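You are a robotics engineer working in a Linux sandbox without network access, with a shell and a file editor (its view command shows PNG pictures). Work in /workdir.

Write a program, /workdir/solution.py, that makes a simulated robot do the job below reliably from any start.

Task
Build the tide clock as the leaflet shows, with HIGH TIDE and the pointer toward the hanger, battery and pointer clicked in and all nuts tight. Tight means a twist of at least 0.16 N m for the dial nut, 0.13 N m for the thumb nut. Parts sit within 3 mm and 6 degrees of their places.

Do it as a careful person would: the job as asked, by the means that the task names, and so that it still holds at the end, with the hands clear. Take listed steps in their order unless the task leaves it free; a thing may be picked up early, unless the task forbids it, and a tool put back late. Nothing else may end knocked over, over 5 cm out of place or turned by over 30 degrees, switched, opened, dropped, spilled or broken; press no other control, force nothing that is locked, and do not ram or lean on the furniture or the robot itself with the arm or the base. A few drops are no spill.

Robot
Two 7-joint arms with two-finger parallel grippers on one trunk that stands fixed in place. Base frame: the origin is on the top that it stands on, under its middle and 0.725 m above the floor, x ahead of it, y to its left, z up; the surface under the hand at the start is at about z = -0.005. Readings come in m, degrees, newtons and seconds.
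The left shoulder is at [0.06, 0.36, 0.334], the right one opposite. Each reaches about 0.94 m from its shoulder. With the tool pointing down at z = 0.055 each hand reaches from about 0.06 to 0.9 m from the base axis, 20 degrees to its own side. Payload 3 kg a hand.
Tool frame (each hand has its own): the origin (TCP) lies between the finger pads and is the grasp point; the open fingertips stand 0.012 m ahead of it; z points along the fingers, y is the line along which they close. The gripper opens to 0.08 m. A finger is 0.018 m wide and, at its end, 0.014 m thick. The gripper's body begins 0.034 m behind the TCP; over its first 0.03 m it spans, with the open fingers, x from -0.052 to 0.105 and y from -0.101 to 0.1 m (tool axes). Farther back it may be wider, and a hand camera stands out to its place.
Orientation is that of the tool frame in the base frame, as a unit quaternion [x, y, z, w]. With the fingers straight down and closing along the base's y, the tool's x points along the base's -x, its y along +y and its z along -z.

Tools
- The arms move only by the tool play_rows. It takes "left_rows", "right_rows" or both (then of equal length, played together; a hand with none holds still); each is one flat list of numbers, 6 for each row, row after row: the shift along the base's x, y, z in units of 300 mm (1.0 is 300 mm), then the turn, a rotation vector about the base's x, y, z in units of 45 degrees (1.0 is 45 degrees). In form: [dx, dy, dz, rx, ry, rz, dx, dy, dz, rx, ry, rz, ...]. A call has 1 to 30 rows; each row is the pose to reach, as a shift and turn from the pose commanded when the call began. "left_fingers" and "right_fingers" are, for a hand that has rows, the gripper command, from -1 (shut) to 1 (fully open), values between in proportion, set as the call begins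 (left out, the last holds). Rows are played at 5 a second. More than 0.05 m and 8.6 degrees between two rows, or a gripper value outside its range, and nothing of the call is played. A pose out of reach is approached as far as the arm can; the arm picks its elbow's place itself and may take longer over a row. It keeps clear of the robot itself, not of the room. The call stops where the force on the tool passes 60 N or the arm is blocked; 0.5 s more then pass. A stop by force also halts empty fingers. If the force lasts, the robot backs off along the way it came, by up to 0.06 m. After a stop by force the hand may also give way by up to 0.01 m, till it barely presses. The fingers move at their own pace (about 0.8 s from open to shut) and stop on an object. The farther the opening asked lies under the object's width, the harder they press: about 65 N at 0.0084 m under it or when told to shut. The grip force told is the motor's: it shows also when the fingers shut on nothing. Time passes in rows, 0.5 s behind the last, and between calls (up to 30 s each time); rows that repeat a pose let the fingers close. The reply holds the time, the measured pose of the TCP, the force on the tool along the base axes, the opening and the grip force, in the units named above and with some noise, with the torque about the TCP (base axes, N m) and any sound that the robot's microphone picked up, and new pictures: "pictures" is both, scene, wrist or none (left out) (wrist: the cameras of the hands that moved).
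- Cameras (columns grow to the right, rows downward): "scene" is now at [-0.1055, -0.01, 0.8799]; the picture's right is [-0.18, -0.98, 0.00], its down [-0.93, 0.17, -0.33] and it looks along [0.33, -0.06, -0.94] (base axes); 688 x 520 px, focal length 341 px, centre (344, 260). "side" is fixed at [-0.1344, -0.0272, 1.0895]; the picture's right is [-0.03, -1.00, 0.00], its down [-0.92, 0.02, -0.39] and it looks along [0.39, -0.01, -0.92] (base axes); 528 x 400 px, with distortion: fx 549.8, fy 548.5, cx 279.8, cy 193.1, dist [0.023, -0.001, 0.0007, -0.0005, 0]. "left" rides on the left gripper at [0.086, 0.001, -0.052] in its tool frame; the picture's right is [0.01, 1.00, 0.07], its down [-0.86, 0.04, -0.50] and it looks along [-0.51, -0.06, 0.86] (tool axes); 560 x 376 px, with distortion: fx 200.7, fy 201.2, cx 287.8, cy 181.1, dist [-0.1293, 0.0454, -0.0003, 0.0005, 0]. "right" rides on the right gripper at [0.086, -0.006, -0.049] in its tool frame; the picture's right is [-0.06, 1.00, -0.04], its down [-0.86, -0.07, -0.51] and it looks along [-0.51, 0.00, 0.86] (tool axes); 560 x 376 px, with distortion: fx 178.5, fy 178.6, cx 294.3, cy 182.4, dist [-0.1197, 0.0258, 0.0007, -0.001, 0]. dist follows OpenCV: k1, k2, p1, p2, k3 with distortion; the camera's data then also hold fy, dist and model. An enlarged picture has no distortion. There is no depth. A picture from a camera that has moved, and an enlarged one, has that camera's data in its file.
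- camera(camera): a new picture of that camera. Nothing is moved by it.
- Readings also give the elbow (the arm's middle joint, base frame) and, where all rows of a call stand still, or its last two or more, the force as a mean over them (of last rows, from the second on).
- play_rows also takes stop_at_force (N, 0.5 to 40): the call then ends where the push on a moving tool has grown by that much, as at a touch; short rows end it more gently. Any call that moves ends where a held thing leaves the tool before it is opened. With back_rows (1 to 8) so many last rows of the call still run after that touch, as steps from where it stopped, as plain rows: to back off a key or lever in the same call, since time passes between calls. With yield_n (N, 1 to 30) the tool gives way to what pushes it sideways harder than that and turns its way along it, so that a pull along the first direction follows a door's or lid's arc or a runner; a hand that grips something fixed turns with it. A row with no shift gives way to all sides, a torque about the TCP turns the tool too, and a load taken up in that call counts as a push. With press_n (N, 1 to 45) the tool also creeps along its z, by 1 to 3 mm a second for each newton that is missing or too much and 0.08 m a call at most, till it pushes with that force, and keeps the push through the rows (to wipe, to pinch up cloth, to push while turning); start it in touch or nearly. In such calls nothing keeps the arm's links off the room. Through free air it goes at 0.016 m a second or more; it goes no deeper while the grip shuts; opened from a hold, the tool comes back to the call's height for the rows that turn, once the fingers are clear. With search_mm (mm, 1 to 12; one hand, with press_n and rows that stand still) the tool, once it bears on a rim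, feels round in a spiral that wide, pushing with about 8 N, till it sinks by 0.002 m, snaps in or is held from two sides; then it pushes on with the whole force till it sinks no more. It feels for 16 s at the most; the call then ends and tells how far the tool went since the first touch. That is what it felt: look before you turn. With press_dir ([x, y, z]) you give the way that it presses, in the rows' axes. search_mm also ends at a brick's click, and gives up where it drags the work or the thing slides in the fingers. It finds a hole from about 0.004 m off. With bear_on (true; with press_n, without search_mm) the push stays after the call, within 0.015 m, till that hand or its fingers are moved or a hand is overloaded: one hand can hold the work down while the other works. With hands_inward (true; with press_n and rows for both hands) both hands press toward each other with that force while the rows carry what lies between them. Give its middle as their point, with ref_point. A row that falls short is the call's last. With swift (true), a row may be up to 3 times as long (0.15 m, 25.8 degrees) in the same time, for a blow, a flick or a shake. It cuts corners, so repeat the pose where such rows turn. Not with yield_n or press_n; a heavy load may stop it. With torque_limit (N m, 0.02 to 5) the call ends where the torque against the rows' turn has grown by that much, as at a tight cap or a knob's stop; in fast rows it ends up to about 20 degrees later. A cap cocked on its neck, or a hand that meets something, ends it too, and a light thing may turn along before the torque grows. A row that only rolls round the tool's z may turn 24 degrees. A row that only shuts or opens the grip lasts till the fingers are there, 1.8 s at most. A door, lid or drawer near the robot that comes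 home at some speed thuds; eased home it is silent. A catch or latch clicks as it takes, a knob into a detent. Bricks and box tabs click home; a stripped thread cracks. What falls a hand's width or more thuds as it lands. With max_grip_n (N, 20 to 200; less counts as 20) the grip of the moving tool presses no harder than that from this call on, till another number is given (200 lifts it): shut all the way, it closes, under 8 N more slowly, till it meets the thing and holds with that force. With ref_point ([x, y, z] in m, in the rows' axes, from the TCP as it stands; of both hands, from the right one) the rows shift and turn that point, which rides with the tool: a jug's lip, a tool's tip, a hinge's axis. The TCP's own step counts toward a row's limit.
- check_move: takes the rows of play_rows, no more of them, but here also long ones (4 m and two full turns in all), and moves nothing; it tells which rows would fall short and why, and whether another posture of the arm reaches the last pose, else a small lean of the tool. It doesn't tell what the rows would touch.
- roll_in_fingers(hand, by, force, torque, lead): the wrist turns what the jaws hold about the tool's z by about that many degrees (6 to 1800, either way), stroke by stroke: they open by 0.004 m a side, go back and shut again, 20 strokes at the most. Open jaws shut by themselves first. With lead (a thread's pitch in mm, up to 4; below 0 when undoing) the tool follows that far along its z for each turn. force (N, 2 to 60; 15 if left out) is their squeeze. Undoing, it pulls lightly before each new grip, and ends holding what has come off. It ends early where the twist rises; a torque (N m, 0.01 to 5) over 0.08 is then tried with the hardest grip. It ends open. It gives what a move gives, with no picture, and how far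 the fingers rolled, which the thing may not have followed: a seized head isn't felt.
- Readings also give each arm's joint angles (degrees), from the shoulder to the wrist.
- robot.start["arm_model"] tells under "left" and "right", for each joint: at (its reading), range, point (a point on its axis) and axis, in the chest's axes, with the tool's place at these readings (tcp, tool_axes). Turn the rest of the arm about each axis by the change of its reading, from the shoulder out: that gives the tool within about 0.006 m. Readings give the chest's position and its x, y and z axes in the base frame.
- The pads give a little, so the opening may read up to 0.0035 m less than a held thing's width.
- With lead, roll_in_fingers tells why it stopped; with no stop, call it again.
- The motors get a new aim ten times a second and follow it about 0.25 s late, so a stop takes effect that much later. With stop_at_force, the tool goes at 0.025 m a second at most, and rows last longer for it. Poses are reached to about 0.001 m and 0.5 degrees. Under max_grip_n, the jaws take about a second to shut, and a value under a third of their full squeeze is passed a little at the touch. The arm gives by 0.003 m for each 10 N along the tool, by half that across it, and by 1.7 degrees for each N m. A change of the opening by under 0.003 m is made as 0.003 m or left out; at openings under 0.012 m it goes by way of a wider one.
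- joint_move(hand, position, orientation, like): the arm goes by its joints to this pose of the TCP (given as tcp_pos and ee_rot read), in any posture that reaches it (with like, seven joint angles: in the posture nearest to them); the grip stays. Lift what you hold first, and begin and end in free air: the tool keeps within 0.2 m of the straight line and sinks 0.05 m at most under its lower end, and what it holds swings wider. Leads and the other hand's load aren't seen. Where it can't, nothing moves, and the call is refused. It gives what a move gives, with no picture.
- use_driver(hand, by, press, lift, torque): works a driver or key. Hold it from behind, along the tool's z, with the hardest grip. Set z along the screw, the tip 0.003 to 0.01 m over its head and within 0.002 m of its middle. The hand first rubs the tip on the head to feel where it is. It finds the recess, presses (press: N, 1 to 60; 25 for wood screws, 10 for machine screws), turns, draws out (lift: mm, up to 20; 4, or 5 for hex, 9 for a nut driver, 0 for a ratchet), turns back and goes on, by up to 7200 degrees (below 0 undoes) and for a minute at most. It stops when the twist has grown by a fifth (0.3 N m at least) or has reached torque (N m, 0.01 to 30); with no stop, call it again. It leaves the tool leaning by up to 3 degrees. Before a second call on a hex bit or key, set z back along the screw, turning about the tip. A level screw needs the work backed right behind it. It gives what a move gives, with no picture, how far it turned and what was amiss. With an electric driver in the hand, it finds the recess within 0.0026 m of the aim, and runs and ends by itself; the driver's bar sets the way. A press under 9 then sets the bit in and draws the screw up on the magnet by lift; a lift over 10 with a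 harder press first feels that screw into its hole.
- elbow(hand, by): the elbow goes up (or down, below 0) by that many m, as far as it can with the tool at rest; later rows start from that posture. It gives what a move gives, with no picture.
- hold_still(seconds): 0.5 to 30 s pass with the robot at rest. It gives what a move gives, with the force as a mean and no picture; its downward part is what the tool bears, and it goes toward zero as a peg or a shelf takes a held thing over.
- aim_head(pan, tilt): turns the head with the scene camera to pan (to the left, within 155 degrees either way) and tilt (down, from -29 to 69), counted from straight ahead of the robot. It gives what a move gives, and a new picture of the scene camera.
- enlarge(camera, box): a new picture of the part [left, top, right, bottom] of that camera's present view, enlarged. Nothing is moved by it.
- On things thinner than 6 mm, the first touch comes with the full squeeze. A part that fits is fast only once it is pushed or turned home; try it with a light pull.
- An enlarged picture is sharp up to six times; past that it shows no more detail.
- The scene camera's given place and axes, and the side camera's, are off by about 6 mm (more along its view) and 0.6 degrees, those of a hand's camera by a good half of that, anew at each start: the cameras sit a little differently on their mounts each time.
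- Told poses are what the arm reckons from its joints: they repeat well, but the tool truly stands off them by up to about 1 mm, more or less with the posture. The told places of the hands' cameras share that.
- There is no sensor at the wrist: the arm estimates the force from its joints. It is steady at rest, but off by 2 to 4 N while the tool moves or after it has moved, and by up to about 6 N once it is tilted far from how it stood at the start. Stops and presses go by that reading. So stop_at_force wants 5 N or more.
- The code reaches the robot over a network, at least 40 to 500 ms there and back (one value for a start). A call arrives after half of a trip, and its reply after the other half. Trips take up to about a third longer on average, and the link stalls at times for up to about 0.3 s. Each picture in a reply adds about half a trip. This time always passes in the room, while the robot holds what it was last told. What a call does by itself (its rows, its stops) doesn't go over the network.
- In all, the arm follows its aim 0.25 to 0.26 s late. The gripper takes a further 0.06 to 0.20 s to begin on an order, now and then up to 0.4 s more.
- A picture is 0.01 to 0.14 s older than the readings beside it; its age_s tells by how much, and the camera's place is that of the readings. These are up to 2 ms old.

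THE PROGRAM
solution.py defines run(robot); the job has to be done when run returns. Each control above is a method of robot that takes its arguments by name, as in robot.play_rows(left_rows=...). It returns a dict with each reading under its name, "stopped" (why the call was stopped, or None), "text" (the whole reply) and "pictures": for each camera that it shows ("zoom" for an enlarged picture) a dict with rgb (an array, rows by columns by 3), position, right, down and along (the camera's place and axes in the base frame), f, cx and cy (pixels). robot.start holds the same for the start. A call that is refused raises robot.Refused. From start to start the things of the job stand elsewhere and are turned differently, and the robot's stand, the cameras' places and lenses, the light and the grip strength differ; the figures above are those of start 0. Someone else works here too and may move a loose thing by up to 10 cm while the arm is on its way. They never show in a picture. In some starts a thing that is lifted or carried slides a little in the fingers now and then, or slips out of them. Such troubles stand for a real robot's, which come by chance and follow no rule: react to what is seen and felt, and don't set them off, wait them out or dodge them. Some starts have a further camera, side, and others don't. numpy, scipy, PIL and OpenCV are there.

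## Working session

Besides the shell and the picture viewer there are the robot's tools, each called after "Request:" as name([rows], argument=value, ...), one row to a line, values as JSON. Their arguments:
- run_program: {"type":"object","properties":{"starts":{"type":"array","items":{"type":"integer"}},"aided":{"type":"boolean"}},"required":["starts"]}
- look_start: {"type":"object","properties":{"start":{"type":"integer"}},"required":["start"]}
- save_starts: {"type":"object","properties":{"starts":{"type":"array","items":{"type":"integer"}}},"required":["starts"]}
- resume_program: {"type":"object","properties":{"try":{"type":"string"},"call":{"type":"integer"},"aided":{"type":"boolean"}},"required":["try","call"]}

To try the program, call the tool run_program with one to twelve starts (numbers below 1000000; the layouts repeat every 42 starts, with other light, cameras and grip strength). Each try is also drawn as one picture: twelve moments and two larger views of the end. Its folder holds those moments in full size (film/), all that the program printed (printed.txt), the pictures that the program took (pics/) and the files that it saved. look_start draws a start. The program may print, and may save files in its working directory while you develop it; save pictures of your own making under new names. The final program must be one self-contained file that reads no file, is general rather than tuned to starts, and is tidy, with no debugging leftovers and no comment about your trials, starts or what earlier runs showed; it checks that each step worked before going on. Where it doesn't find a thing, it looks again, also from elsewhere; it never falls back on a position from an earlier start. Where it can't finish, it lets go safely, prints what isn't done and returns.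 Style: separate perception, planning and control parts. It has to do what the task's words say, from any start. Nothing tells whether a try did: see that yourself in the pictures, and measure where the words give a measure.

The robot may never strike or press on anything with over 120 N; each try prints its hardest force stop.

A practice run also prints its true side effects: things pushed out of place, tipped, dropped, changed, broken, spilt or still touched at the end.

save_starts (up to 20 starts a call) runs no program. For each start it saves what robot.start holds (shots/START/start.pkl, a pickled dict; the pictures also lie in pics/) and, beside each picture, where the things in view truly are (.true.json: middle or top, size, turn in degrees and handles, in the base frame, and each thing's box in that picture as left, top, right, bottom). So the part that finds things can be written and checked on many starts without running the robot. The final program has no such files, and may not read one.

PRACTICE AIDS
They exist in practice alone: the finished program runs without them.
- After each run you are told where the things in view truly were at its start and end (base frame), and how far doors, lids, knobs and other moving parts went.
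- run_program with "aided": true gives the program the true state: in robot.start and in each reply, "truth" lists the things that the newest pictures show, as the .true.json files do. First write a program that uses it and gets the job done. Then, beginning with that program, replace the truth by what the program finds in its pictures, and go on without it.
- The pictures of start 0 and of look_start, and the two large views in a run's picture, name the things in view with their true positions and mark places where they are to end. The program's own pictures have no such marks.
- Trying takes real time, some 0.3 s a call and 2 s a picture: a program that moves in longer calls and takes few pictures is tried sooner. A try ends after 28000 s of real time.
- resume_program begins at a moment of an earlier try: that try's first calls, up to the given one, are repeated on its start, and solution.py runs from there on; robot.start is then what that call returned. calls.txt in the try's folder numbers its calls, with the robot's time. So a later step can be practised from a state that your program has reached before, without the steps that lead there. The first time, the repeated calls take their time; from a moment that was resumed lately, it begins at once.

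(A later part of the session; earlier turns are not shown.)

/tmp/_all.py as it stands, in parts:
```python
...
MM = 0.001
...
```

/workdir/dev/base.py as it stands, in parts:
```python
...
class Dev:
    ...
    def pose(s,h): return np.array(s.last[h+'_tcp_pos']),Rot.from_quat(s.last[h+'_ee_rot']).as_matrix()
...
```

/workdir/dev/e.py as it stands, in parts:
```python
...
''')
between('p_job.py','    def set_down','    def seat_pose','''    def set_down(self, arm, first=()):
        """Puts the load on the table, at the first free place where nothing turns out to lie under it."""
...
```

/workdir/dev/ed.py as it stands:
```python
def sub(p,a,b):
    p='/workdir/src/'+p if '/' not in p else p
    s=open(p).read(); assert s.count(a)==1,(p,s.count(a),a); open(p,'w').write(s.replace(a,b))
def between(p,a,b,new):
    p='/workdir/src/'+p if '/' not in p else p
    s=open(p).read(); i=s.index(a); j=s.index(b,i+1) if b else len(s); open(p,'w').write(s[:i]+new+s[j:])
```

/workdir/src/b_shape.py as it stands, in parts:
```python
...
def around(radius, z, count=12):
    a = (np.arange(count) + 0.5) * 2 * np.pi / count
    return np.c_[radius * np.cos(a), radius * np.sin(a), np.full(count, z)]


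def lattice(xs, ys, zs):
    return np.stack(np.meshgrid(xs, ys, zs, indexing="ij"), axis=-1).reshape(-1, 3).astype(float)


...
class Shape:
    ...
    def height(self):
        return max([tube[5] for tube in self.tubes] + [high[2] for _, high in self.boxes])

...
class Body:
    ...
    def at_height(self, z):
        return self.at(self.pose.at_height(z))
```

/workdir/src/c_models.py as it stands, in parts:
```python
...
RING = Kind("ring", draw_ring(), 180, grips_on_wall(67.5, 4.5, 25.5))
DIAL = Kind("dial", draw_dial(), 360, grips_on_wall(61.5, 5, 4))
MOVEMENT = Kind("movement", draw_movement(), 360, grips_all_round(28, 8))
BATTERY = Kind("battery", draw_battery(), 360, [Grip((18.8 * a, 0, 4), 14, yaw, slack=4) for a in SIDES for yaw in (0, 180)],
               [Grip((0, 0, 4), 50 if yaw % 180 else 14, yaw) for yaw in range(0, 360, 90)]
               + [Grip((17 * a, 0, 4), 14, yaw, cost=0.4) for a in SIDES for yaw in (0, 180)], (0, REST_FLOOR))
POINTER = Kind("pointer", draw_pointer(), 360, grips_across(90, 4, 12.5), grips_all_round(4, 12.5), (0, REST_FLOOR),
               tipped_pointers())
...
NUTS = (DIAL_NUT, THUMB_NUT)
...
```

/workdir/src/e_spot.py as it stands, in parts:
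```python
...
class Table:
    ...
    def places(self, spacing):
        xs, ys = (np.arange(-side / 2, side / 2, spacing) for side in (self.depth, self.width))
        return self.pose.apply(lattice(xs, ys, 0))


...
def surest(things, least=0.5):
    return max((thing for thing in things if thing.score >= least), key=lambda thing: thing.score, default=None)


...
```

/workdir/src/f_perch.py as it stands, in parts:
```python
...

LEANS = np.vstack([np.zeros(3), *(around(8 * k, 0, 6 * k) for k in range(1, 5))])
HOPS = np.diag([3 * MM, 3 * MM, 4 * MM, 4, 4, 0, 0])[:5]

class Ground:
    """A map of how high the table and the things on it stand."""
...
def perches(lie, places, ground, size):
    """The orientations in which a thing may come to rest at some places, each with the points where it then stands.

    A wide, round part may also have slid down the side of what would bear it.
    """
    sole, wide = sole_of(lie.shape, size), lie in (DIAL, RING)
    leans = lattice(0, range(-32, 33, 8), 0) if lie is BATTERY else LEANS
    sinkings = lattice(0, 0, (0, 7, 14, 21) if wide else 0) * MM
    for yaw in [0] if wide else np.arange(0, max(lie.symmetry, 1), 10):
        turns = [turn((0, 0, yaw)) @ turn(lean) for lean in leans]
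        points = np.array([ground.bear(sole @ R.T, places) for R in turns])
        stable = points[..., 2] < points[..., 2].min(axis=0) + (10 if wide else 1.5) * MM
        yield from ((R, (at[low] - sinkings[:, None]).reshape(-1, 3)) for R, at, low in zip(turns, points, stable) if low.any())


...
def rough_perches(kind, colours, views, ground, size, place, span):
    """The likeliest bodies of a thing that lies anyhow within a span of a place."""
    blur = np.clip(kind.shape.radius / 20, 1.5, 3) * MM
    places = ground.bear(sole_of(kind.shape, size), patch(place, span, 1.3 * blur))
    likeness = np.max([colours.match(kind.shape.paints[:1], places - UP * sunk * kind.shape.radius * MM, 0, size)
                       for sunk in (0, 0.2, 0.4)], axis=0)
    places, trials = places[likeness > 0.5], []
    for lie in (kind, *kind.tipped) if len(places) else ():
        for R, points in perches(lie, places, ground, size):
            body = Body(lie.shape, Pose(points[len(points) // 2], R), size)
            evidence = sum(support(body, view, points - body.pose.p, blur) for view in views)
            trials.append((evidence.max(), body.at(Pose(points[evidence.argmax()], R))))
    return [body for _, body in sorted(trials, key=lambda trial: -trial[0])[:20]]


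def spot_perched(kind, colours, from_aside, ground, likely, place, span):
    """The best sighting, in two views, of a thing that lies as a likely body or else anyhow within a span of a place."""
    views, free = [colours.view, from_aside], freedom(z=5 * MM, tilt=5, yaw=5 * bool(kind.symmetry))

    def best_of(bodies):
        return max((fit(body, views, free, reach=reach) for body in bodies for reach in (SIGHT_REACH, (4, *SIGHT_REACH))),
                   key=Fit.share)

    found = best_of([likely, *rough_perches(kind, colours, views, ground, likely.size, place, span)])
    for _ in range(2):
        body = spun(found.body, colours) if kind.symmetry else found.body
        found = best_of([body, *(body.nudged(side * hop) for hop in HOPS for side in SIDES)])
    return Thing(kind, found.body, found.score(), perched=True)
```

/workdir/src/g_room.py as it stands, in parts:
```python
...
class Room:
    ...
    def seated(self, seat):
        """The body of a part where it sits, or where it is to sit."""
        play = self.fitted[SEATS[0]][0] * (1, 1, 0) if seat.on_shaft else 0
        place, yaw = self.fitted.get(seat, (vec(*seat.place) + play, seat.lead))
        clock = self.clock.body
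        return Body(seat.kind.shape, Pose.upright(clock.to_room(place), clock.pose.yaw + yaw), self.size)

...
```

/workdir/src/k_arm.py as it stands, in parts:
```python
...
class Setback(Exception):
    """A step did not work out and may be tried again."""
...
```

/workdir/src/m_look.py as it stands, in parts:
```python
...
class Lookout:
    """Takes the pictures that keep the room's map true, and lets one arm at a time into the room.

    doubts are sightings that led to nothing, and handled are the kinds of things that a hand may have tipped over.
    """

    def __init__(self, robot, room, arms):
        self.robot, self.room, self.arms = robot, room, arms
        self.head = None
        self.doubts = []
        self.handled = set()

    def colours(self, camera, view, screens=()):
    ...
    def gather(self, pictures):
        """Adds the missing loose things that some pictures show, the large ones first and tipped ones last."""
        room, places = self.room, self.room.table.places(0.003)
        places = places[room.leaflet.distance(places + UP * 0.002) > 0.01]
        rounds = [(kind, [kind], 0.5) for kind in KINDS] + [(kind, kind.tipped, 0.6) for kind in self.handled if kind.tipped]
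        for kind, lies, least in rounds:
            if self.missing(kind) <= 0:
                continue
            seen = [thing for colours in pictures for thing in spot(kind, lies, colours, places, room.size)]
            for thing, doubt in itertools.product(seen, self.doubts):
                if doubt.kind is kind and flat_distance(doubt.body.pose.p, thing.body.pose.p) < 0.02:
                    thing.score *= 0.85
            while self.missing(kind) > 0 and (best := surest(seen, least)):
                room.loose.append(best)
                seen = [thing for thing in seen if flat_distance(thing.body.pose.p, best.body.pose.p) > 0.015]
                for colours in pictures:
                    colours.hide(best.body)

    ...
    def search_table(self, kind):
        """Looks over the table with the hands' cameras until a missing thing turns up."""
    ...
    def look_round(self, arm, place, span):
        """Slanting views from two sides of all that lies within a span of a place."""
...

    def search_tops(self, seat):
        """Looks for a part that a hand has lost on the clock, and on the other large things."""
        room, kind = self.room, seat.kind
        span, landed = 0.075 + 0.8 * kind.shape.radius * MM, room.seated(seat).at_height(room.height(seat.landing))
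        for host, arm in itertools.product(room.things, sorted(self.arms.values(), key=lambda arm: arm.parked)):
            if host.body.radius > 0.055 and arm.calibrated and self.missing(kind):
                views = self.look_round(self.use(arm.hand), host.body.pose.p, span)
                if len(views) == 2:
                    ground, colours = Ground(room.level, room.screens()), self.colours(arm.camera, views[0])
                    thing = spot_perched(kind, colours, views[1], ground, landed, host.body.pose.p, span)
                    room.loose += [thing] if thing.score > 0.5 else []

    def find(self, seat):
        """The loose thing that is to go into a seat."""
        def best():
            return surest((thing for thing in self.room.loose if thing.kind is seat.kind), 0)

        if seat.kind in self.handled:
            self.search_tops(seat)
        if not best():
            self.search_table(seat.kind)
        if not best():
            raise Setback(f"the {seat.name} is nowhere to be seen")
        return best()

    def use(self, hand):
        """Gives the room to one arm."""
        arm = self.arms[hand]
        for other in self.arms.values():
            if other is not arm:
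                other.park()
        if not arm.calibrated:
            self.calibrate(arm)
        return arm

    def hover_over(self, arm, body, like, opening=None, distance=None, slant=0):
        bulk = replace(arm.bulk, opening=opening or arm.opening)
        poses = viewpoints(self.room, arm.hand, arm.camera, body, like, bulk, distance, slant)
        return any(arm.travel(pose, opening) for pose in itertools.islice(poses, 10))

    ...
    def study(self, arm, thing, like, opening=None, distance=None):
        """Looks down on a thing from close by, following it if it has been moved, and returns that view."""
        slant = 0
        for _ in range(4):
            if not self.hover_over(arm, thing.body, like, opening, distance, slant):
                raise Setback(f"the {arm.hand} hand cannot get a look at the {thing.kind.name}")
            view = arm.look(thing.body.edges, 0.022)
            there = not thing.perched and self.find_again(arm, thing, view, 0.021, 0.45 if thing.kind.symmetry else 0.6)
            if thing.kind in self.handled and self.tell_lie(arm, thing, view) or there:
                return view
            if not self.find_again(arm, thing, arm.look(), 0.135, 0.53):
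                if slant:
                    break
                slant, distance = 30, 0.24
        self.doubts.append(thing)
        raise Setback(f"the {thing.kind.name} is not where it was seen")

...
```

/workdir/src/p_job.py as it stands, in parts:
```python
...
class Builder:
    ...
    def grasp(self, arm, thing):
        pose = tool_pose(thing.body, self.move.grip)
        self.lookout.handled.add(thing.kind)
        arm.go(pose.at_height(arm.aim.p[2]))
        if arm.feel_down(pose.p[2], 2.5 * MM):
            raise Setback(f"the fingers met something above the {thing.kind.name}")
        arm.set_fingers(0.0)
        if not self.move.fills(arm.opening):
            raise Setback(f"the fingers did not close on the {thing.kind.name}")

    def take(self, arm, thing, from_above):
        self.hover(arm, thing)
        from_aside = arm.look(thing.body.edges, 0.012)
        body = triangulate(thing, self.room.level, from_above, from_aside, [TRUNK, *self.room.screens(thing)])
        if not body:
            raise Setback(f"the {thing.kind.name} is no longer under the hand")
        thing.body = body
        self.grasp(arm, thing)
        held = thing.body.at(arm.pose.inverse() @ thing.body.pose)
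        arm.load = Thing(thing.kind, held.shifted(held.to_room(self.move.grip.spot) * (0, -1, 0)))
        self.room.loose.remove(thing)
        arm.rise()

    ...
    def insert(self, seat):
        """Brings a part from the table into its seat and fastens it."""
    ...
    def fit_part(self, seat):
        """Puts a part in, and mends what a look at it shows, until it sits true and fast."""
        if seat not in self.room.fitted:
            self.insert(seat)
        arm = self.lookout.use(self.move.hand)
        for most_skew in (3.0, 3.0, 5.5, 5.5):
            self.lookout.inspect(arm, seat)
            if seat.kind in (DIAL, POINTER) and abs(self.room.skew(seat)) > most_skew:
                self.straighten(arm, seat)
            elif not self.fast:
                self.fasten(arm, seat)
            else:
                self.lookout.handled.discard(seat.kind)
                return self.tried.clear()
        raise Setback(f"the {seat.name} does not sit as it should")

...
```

```bash
cd /workdir && python - <<'E'
import sys; sys.path.insert(0,'dev')
from ed import *
sub('f_perch.py','''LEANS = np.vstack([np.zeros(3), *(around(8 * k, 0, 6 * k) for k in range(1, 5))])
''','''ANY_LEAN = np.vstack([np.zeros(3), *(around(8 * k, 0, 6 * k) for k in range(1, 5))])
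LEANS = {DIAL: ANY_LEAN, RING: ANY_LEAN, MOVEMENT: ANY_LEAN,
         BATTERY: lattice(0, range(-32, 33, 8), 0), POINTER: lattice(range(-16, 25, 8), 0, 0)}
''')
sub('f_perch.py','''    leans = lattice(0, range(-32, 33, 8), 0) if lie is BATTERY else LEANS
''','')
sub('f_perch.py','for lean in leans]','for lean in LEANS.get(lie, ANY_LEAN[:1])]')
sub('f_perch.py','''    places, trials = places[likeness > 0.5], []
''','''    places, trials = places[likeness > max(0.5, np.sort(likeness)[-2000:][0] - 1e-3)], []
''')
sub('f_perch.py','tilt=5, yaw=5 * bool(kind.symmetry))','tilt=1.5 if kind in NUTS else 5, yaw=5)')
between('m_look.py','    def search_tops(self','    def use(self','''    def search_tops(self, seat):
        """Looks for a part that a hand has lost on the clock, and on the other large things, and gives it if it is there."""
        room, kind = self.room, seat.kind
        span, landed = 0.075 + 0.8 * kind.shape.radius * MM, room.seated(seat).at_height(room.height(seat.landing))
        hosts = [thing.body for thing in room.things if thing.kind is not kind and thing.body.radius > 0.055]
        for host, arm in itertools.product(hosts, sorted(self.arms.values(), key=lambda arm: arm.parked)):
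            views = self.look_round(self.use(arm.hand), host.pose.p, span) if arm.calibrated else []
            if len(views) == 2:
                colours = self.colours(arm.camera, views[0])
                thing = spot_perched(kind, colours, views[1], Ground(room.level, hosts), landed, host.pose.p, span)
                if thing.score > 0.55:
                    return thing
        return None

    def find(self, seat):
        """The loose thing that is to go into a seat."""
        def known(least=0.0):
            return surest((thing for thing in self.room.loose if thing.kind is seat.kind), least)

        if seat.kind in self.handled and not known(0.7) and (perched := self.search_tops(seat)):
            self.room.loose = [thing for thing in self.room.loose if thing is not known()] + [perched]
            return perched
        if not known():
            self.search_table(seat.kind)
        if not known():
            raise Setback(f"the {seat.name} is nowhere to be seen")
        return known()

''')
sub('m_look.py','self.handled = set()','self.handled = []')
sub('m_look.py','for kind in self.handled if kind.tipped]','for kind in set(self.handled) if kind.tipped]')
sub('m_look.py','''    doubts are sightings that led to nothing, and handled are the kinds of things that a hand may have tipped over.
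''','''    doubts are sightings that led to nothing. handled lists the kinds of the things that were gripped but are not
    in the clock, and so may have tipped over or fallen onto something.
''')
sub('m_look.py','''            if not self.hover_over(arm, thing.body, like, opening, distance, slant):
                raise Setback(f"the {arm.hand} hand cannot get a look at the {thing.kind.name}")
''','''            if not self.hover_over(arm, thing.body, like, opening, distance, slant):
                break
''')
sub('m_look.py','''is not where it was seen")''','''does not show where it was seen")''')
sub('p_job.py','''        self.lookout.handled.add(thing.kind)
''','')
sub('p_job.py','''        thing.body = body
        self.grasp(arm, thing)
''','''        thing.body = body
        self.lookout.handled.append(thing.kind)
        self.grasp(arm, thing)
''')
sub('p_job.py','self.lookout.handled.discard(seat.kind)','self.lookout.handled.remove(seat.kind)')
E
timeout 560 python dev/t30.py '047_start62:[236]*' '047_start60:[3479]*' '047_start44:[236]*' | grep -v ring; Q=1 W=250 ./lf 047_start66 226 232
```

```text
047_start62/perch_261.pkl dial nut span82 sc0.51 tilt5 ('true0', [1.0, -1.0, -0.0], 0, 'off39') 2s
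047_start62/perch_269.pkl dial nut span24 sc0.55 tilt2 ('true0', [-31.0, 49.0, 6.0], 0, 'off64') 2s
047_start62/perch_306.pkl dial nut span82 sc0.55 tilt6 ('true0', [0.0, -0.0, -0.0], 0, 'off40') 2s
047_start62/perch_319.pkl dial nut span24 sc0.57 tilt2 ('true0', [-26.0, -55.0, 12.0], 0, 'off79') 1s
047_start62/perch_386.pkl pointer span115 sc0.70 tilt2 ('true0', [0.0, -0.0, -2.0], 0, 'off46') 13s
047_start62/perch_668.pkl thumb nut span83 sc0.77 tilt1 ('true0', [1.0, 0.0, 1.0], 0, 'off40') 2s
047_start60/perch_394.pkl dial nut span82 sc0.64 tilt0 ('true90', [0.0, 0.0, 1.0], 0, 'off23') 2s
047_start60/perch_425.pkl dial nut span24 sc0.64 tilt0 ('true90', [-0.0, 1.0, -0.0], 0, 'off0') 1s
047_start60/perch_739.pkl pointer span115 sc0.72 tilt11 ('true88', [-2.0, -2.0, 1.0], 63, 'off30') 4s
047_start60/perch_775.pkl pointer span115 sc0.71 tilt11 ('true88', [-2.0, -2.0, 2.0], 64, 'off30') 5s
047_start60/perch_788.pkl pointer span24 sc0.76 tilt11 ('true88', [-2.0, -2.0, 1.0], 64, 'off19') 3s
047_start60/perch_973.pkl thumb nut span83 sc0.71 tilt2 ('true90', [1.0, -0.0, 1.0], 0, 'off48') 2s
047_start44/perch_267.pkl dial nut span24 sc0.46 tilt8 ('true90', [112.0, 313.0, -36.0], 0, 'off333') 1s
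047_start44/perch_333.pkl pointer span115 sc0.69 tilt8 ('true88', [-2.0, 3.0, 2.0], 72, 'off45') 11s
047_start44/perch_346.pkl pointer span24 sc0.78 tilt2 ('true88', [-2.0, 3.0, 2.0], 71, 'off17') 2s
047_start44/perch_642.pkl thumb nut span83 sc0.74 tilt0 ('true90', [-0.0, -0.0, 1.0], 0, 'off75') 2s
226  306   . r 2 [262.0 1.7 38.7] F [-2.1 -3.7 48.8] Tz 0.46 w0.0 q [30, 21, 23, 150, -36, 13, 16] 
227  307   . r 1 [262.2 1.2 37.8] F [3.2 2.2 15.8] Tz 0.16 w0.0 q [30, 21, 23, 150, -37, 13, 16] 
228  309   . r 4 [262.2 1.8 34.2] F [0.0 -5.3 28.7] Tz -0.12 w0.1 q [31, 22, 22, 149, -37, 13, 17] heard: snap
228  309   = push_home None
229  311   . r 4 [261.2 1.3 114.3] F [0.8 0.8 -0.3] Tz -0.07 w0.0 q [15, 5, 44, 154, -8, 22, -4] 
229  311 >> study  case   real352
230  311   . check right ok
231  313   . r 3 [269.8 -27.0 192.2] F [0.3 0.2 0.4] Tz -0.14 w0.0 q [17, -17, 43, 156, 19, 38, -27] 
231  313 PRINT Setback: the right hand did not get through: out of reach
231  313 >> free_hands  real353
232  314   . r 1 [270.7 -24.8 205.2] F [0.2 1.3 -0.5] Tz -0.12 w0.0 q [18, -18, 42, 155, 20, 40, -28] 
```

```bash
cd /workdir && ls && wc -l src/*.py && cat build.py && cat dev/x_log.py dev/x_once.py && grep -n "handled" src/*.py
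```

```text
build.py
dev
lf
lg
mont.py
pics
runs
shots
solution.py
src
start0
tools_list.py
   109 src/a_head.py
   189 src/b_shape.py
   334 src/c_models.py
   205 src/d_fit.py
   238 src/e_spot.py
    91 src/f_perch.py
   263 src/g_room.py
   234 src/h_plan.py
   262 src/k_arm.py
   324 src/m_look.py
   108 src/n_screw.py
   285 src/p_job.py
  2642 total
import glob,sys
s=''.join(open(f).read() for f in sorted(glob.glob('/workdir/src/*.py')))
for f in sys.argv[1:]: s+=open(f).read()
open('/workdir/solution.py','w').write(s.rstrip()+'\n'); compile(s,'solution.py','exec')
_run=run
def run(robot):
    import sys; sys.path.insert(0,'/workdir/dev')
    import hooks
    hooks.go(globals(),robot,_run)
TRIES_PER_STEP=4
src/g_room.py:209:    def clearance(self, hand, poses, bulk, handled=None):
src/g_room.py:226:            cradles = handled and thing.kind is REST and flat_distance(thing.body.pose.p, handled.body.pose.p) < 0.022
src/g_room.py:227:            if thing is handled or cradles:
src/h_plan.py:30:def effort(room, hand, poses, bulk, handled=None, roomy=0.006):
src/h_plan.py:35:    gap = room.clearance(hand, poses, bulk, handled)
src/h_plan.py:70:def grip_effort(room, hand, body, grip, slack, handled, roomy):
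src/h_plan.py:74:    return 8 * slope + effort(room, hand, column(room, pose, bulk), bulk, handled, roomy) if slope < 0.2 else math.inf
src/m_look.py:13:    doubts are sightings that led to nothing. handled lists the kinds of the things that were gripped but are not
src/m_look.py:21:        self.handled = []
src/m_look.py:42:        rounds = [(kind, [kind], 0.5) for kind in KINDS] + [(kind, kind.tipped, 0.6) for kind in set(self.handled) if kind.tipped]
src/m_look.py:68:        if not clock and self.handled:
src/m_look.py:135:        if seat.kind in self.handled and not known(0.7) and (perched := self.search_tops(seat)):
src/m_look.py:164:        lies = [kind, *kind.tipped] if kind in self.handled else [kind]
src/m_look.py:198:            if thing.kind in self.handled and self.tell_lie(arm, thing, view) or there:
src/p_job.py:92:        self.lookout.handled.append(thing.kind)
src/p_job.py:237:                self.lookout.handled.remove(seat.kind)
```

```bash
cd /workdir && cat src/p_job.py
```

```text
# ======================================================================================
# Control: the job
# ======================================================================================

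CLICK_FORCES = (10, 17, 24, 31, 38, 44, 50, 54)
PROBES = [(np.zeros(3), angle) for angle in (0, 0.6, -0.6)] + [(shift, 0) for shift in around(0.8, 0, 5) * MM]
PROBES += [(2 * shift, 2.5 * angle) for shift, angle in PROBES[1:]]
TRIES_PER_STEP = 8


class Builder:
    """Puts the parts into the clock, one at a time."""

    def __init__(self, robot):
        self.robot = robot
        self.room = Room(find_table(View(robot.start["pictures"]["scene"], np.zeros(6)), NOMINAL_LEVEL))
        self.arms = {hand: Arm(robot, hand, self.room) for hand in HANDS}
        self.lookout = Lookout(robot, self.room, self.arms)
        self.move = None
        self.tried = []
        self.fast = False

    def candidates(self, thing, seat):
        """Moves for a thing, the best first; a change of hands counts against a move, and so do failed tries."""
        def cost(move):
            arm = self.arms[move.hand]
            return move.cost + 0.6 * arm.parked + 0.4 * (not arm.calibrated) + self.tried.count(move.key)

        def untired(moves):
            return itertools.islice((move for move in moves if self.tried.count(move.key) < 3), 30)

        direct = sorted(moves_into_clock(self.room, thing, seat), key=cost)
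        yield from (move for move in direct if cost(move) < 4)
        yield from untired(moves_to_fetch(self.room, thing, seat))
        yield from (move for move in direct if cost(move) >= 4)
        yield from untired(moves_to_make_room(self.room, thing, seat))

    def within_reach(self, move):
        """Whether the robot can get its hand to the thing, lift it and carry it to its goal."""
        if move.thing.perched and not self.arms[move.hand].calibrated:
            return False
        arm, room = self.lookout.use(move.hand), self.room.supposing(move.thing, None)
        there = arm.way(move.taking, Bulk(move.width + SLACK_TO_TAKE), column(room, move.taking, move.laden))
        onward = room.routes(arm.hand, move.taking, tool_pose(move.goal, move.grip), move.laden)
        return bool(there) and any(arm.reaches(there + rows) for rows in itertools.islice(onward, 6))

    def choose(self, thing, seat):
        """A move that the robot can make, planned on a close look by the hand that is to make it, and that look."""
        views = {}
        for _ in range(5):
            move = next(filter(self.within_reach, self.candidates(thing, seat)), None)
            if move and (move.hand, move.thing) in views:
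                self.tried.append(move.key)
                return move, views[move.hand, move.thing]
            if move:
                arm = self.arms[move.hand]
                views[arm.hand, move.thing] = self.lookout.study(arm, move.thing, move.taking, move.width + SLACK_TO_TAKE)
            elif not views:
                arm = self.lookout.use(nearer_hand(thing.body.pose.p))
                views[arm.hand, thing] = self.lookout.study(arm, thing, arm.aim)
            else:
                break
            arm.raise_elbow()
        if thing.score < 0.75:
            self.lookout.doubts.append(thing)
        raise Setback(f"no hand can get at the {thing.kind.name}")

    def hover(self, arm, thing):
        """Brings the open fingers over a thing."""
        move = self.move
        height = max(thing.body.top + 0.004 - thing.body.to_room(move.grip.spot)[2], 0.016)
        pose = tool_pose(thing.body, move.grip)
        if not arm.travel(pose.raised(height), move.width + SLACK_TO_TAKE, column(self.room, pose, move.laden)):
            raise Setback(f"there is no way to the {thing.kind.name}")

    def grasp(self, arm, thing):
        pose = tool_pose(thing.body, self.move.grip)
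        arm.go(pose.at_height(arm.aim.p[2]))
        if arm.feel_down(pose.p[2], 2.5 * MM):
            raise Setback(f"the fingers met something above the {thing.kind.name}")
        arm.set_fingers(0.0)
        if not self.move.fills(arm.opening):
            raise Setback(f"the fingers did not close on the {thing.kind.name}")

    def take(self, arm, thing, from_above):
        self.hover(arm, thing)
        from_aside = arm.look(thing.body.edges, 0.012)
        body = triangulate(thing, self.room.level, from_above, from_aside, [TRUNK, *self.room.screens(thing)])
        if not body:
            raise Setback(f"the {thing.kind.name} is no longer under the hand")
        thing.body = body
        self.lookout.handled.append(thing.kind)
        self.grasp(arm, thing)
        held = thing.body.at(arm.pose.inverse() @ thing.body.pose)
        arm.load = Thing(thing.kind, held.shifted(held.to_room(self.move.grip.spot) * (0, -1, 0)))
        self.room.loose.remove(thing)
        arm.rise()

    def let_go(self, arm):
        arm.ease_off()
        arm.set_fingers(self.move.width + self.move.grip.slack * MM)
        arm.load = None
        arm.rise(0.02)

    def set_down(self, arm, first=()):
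        """Puts the load on the table, at the first free place where nothing turns out to lie under it."""
        room, taken = self.room, []
        for goal in itertools.chain(first, resting_places(room, arm.hand, arm.load, self.move.grip), [self.move.thing.body]):
            pose = tool_pose(goal, self.move.grip)
            if any(flat_distance(goal.pose.p, place) < 0.03 for place in taken) or not arm.travel(pose.raised(0.022)):
                continue
            arm.feel_down(pose.p[2] - 0.006)
            if arm.pose.p[2] < pose.p[2] + 0.004 or len(taken) == 2:
                room.loose.append(Thing(arm.load.kind, settled(room, arm.load.kind, goal, self.move.grip)))
                return self.let_go(arm)
            taken.append(goal.pose.p)
            arm.rise()
        raise Setback(f"there is no free place for the {arm.load.kind.name}")

    def seat_pose(self, arm, seat, height, skew=0.0):
        """The tool's pose that holds the load upright over its seat, its foot at a height in the case's drawing."""
        wanted, held = self.room.seated(seat).pose, arm.load.body.pose
        planned, symmetry = self.move.goal.pose.yaw, seat.kind.symmetry
        yaw = planned + wrap(wanted.yaw - planned, symmetry) + skew if symmetry else planned
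        foot = wanted.at_height(self.room.height(height)).p
        R = turn((0, 0, yaw)) @ held.R.T if symmetry else pointing_down(yaw + self.move.grip.yaw)
        return Pose(foot - R @ held.p, R)

    def line_up(self, arm, seat):
        if not self.move.fills(arm.opening) or not self.lookout.line_up(arm, seat):
            raise Setback(f"the {seat.name} has slipped in the fingers")

    def bring_over(self, arm, seat):
        for _ in range(3):
            if not arm.travel(self.seat_pose(arm, seat, CASE.shape.height).raised(0.018)):
                raise Setback(f"there is no way to the clock with the {seat.name}")
            if self.lookout.track_clock(arm):
                return self.line_up(arm, seat)
            self.lookout.study(arm, self.room.clock, arm.aim)
        raise Setback("the clock is not under the hand")

    def lower_into(self, arm, seat):
        """Lowers the load until it rests inside its seat; if it stops higher, lines it up anew and tries a little aside."""
        wide = seat.kind in (DIAL, RING)
        for shift, skew in PROBES:
            arm.go(self.seat_pose(arm, seat, seat.entry + 5))
            self.line_up(arm, seat)
            arm.go(self.seat_pose(arm, seat, seat.entry + 3, skew).shifted(shift))
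            if not arm.feel_down(self.seat_pose(arm, seat, seat.place[2] - 4).p[2], 1 * MM):
                break
            if wide:
                self.line_up(arm, seat)
            if arm.carried.pose.p[2] < self.room.height(seat.inside) and (arm.carried.pose.tilt < 3.5 or not wide):
                return
            if not self.lookout.track_clock(arm):
                break
        raise Setback(f"the {seat.name} does not go into its place")

    def push_home(self, arm, z):
        """Presses harder and harder until something clicks or the tool is down at a height."""
        unloaded = arm.force - UP * TOUCH_FORCE
        for force in CLICK_FORCES:
            if not arm.heard_click and arm.pose.p[2] > z:
                arm.push(-force * UP, unloaded)

    def press_in(self, arm, seat):
        """Clicks in a part that lies on its catch, with the tips of the shut fingers."""
        room, part = self.room, self.room.seated(seat)
        top = part.to_room(vec(0, -4 * (seat.kind is BATTERY), seat.kind.shape.height)) - UP * room.gap(seat)
        for pose in poses_to_press(room, arm.hand, top, part.pose.yaw + vec(90, 270)):
            if arm.travel(pose.raised(0.026), 0.0):
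                arm.go(pose.raised(0.01))
                arm.feel_down(pose.p[2] - 2 * MM)
                self.push_home(arm, pose.p[2] - 1.5 * MM)
                home = arm.heard_click or arm.pose.p[2] < pose.p[2] + 1.5 * MM
                arm.rise(0.02)
                return home
        return False

    def fasten(self, arm, seat):
        """Clicks a part in or screws it down, if it needs that, lets go of it, and notes whether it is fast."""
        if seat.kind in NUTS:
            arm.load = None
            self.fast = Screwing(self.lookout, arm, seat, self.move).run()
            self.let_go(arm)
        else:
            if arm.load and seat.kind is POINTER:
                self.push_home(arm, arm.pose.p[2] - 3 * MM)
            if arm.load:
                self.let_go(arm)
            self.fast = seat.kind not in (BATTERY, POINTER) or arm.heard_click or self.press_in(arm, seat)
        if self.fast:
            self.room.set_gap(seat, 0.0)

    def straighten(self, arm, seat):
        """Turns a part on the shaft until it points the right way."""
        part = Thing(seat.kind, self.room.seated(seat))
        self.hover(arm, part)
        self.grasp(arm, part)
        arm.go(tool_pose(part.body.swung(-self.room.skew(seat)), self.move.grip))
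        self.let_go(arm)

    def insert(self, seat):
        """Brings a part from the table into its seat and fastens it."""
        room, self.fast = self.room, False
        for _ in range(4):
            thing = self.lookout.find(seat)
            if room.is_seated(seat, thing.body):
                room.loose.remove(thing)
                return room.build_in(seat, thing.body)
            self.move, view = self.choose(thing, seat)
            arm = self.arms[self.move.hand]
            self.take(arm, self.move.thing, view)
            if self.move.into_clock:
                break
            self.set_down(arm, [self.move.goal])
        else:
            raise Setback(f"the {seat.name} cannot be taken so that it fits")
        arm.heard_click = False
        self.bring_over(arm, seat)
        self.lower_into(arm, seat)
        room.build_in(seat, room.seated(seat).at_height(arm.carried.pose.p[2]))
        self.fasten(arm, seat)

    def fit_part(self, seat):
        """Puts a part in, and mends what a look at it shows, until it sits true and fast."""
        if seat not in self.room.fitted:
            self.insert(seat)
        arm = self.lookout.use(self.move.hand)
        for most_skew in (3.0, 3.0, 5.5, 5.5):
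            self.lookout.inspect(arm, seat)
            if seat.kind in (DIAL, POINTER) and abs(self.room.skew(seat)) > most_skew:
                self.straighten(arm, seat)
            elif not self.fast:
                self.fasten(arm, seat)
            else:
                self.lookout.handled.remove(seat.kind)
                return self.tried.clear()
        raise Setback(f"the {seat.name} does not sit as it should")

    def free_hands(self):
        """Leaves both hands empty, open and above the table."""
        for arm in self.arms.values():
            if arm.parked:
                continue
            if arm.load and self.move.fills(arm.opening):
                arm.rise()
                self.set_down(arm)
            elif self.move:
                self.let_go(arm)

    def attempt(self, step):
        """Does a step, starting over with a new survey after a setback; tells whether it got done."""
        for again in range(TRIES_PER_STEP):
            try:
                if again:
                    self.free_hands()
                    self.lookout.survey()
                step()
                return True
            except (Setback, self.robot.Refused) as setback:
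                print(f"Setback: {setback}")
        return False

    def begin(self):
        for arm in self.arms.values():
            arm.play(straight(arm.aim, arm.aim.at_height(max(arm.aim.p[2], CLEAR_HEIGHT))))
        self.lookout.survey()

    def finish(self):
        self.free_hands()
        for arm in self.arms.values():
            arm.park()


def run(robot):
    builder = Builder(robot)
    undone = list(SEATS)
    if builder.attempt(builder.begin):
        while undone and builder.attempt(lambda: builder.fit_part(undone[0])):
            undone.pop(0)
    builder.attempt(builder.finish)
    print("Not done: " + ", ".join(seat.name for seat in undone) if undone else "The tide clock is built.")
```

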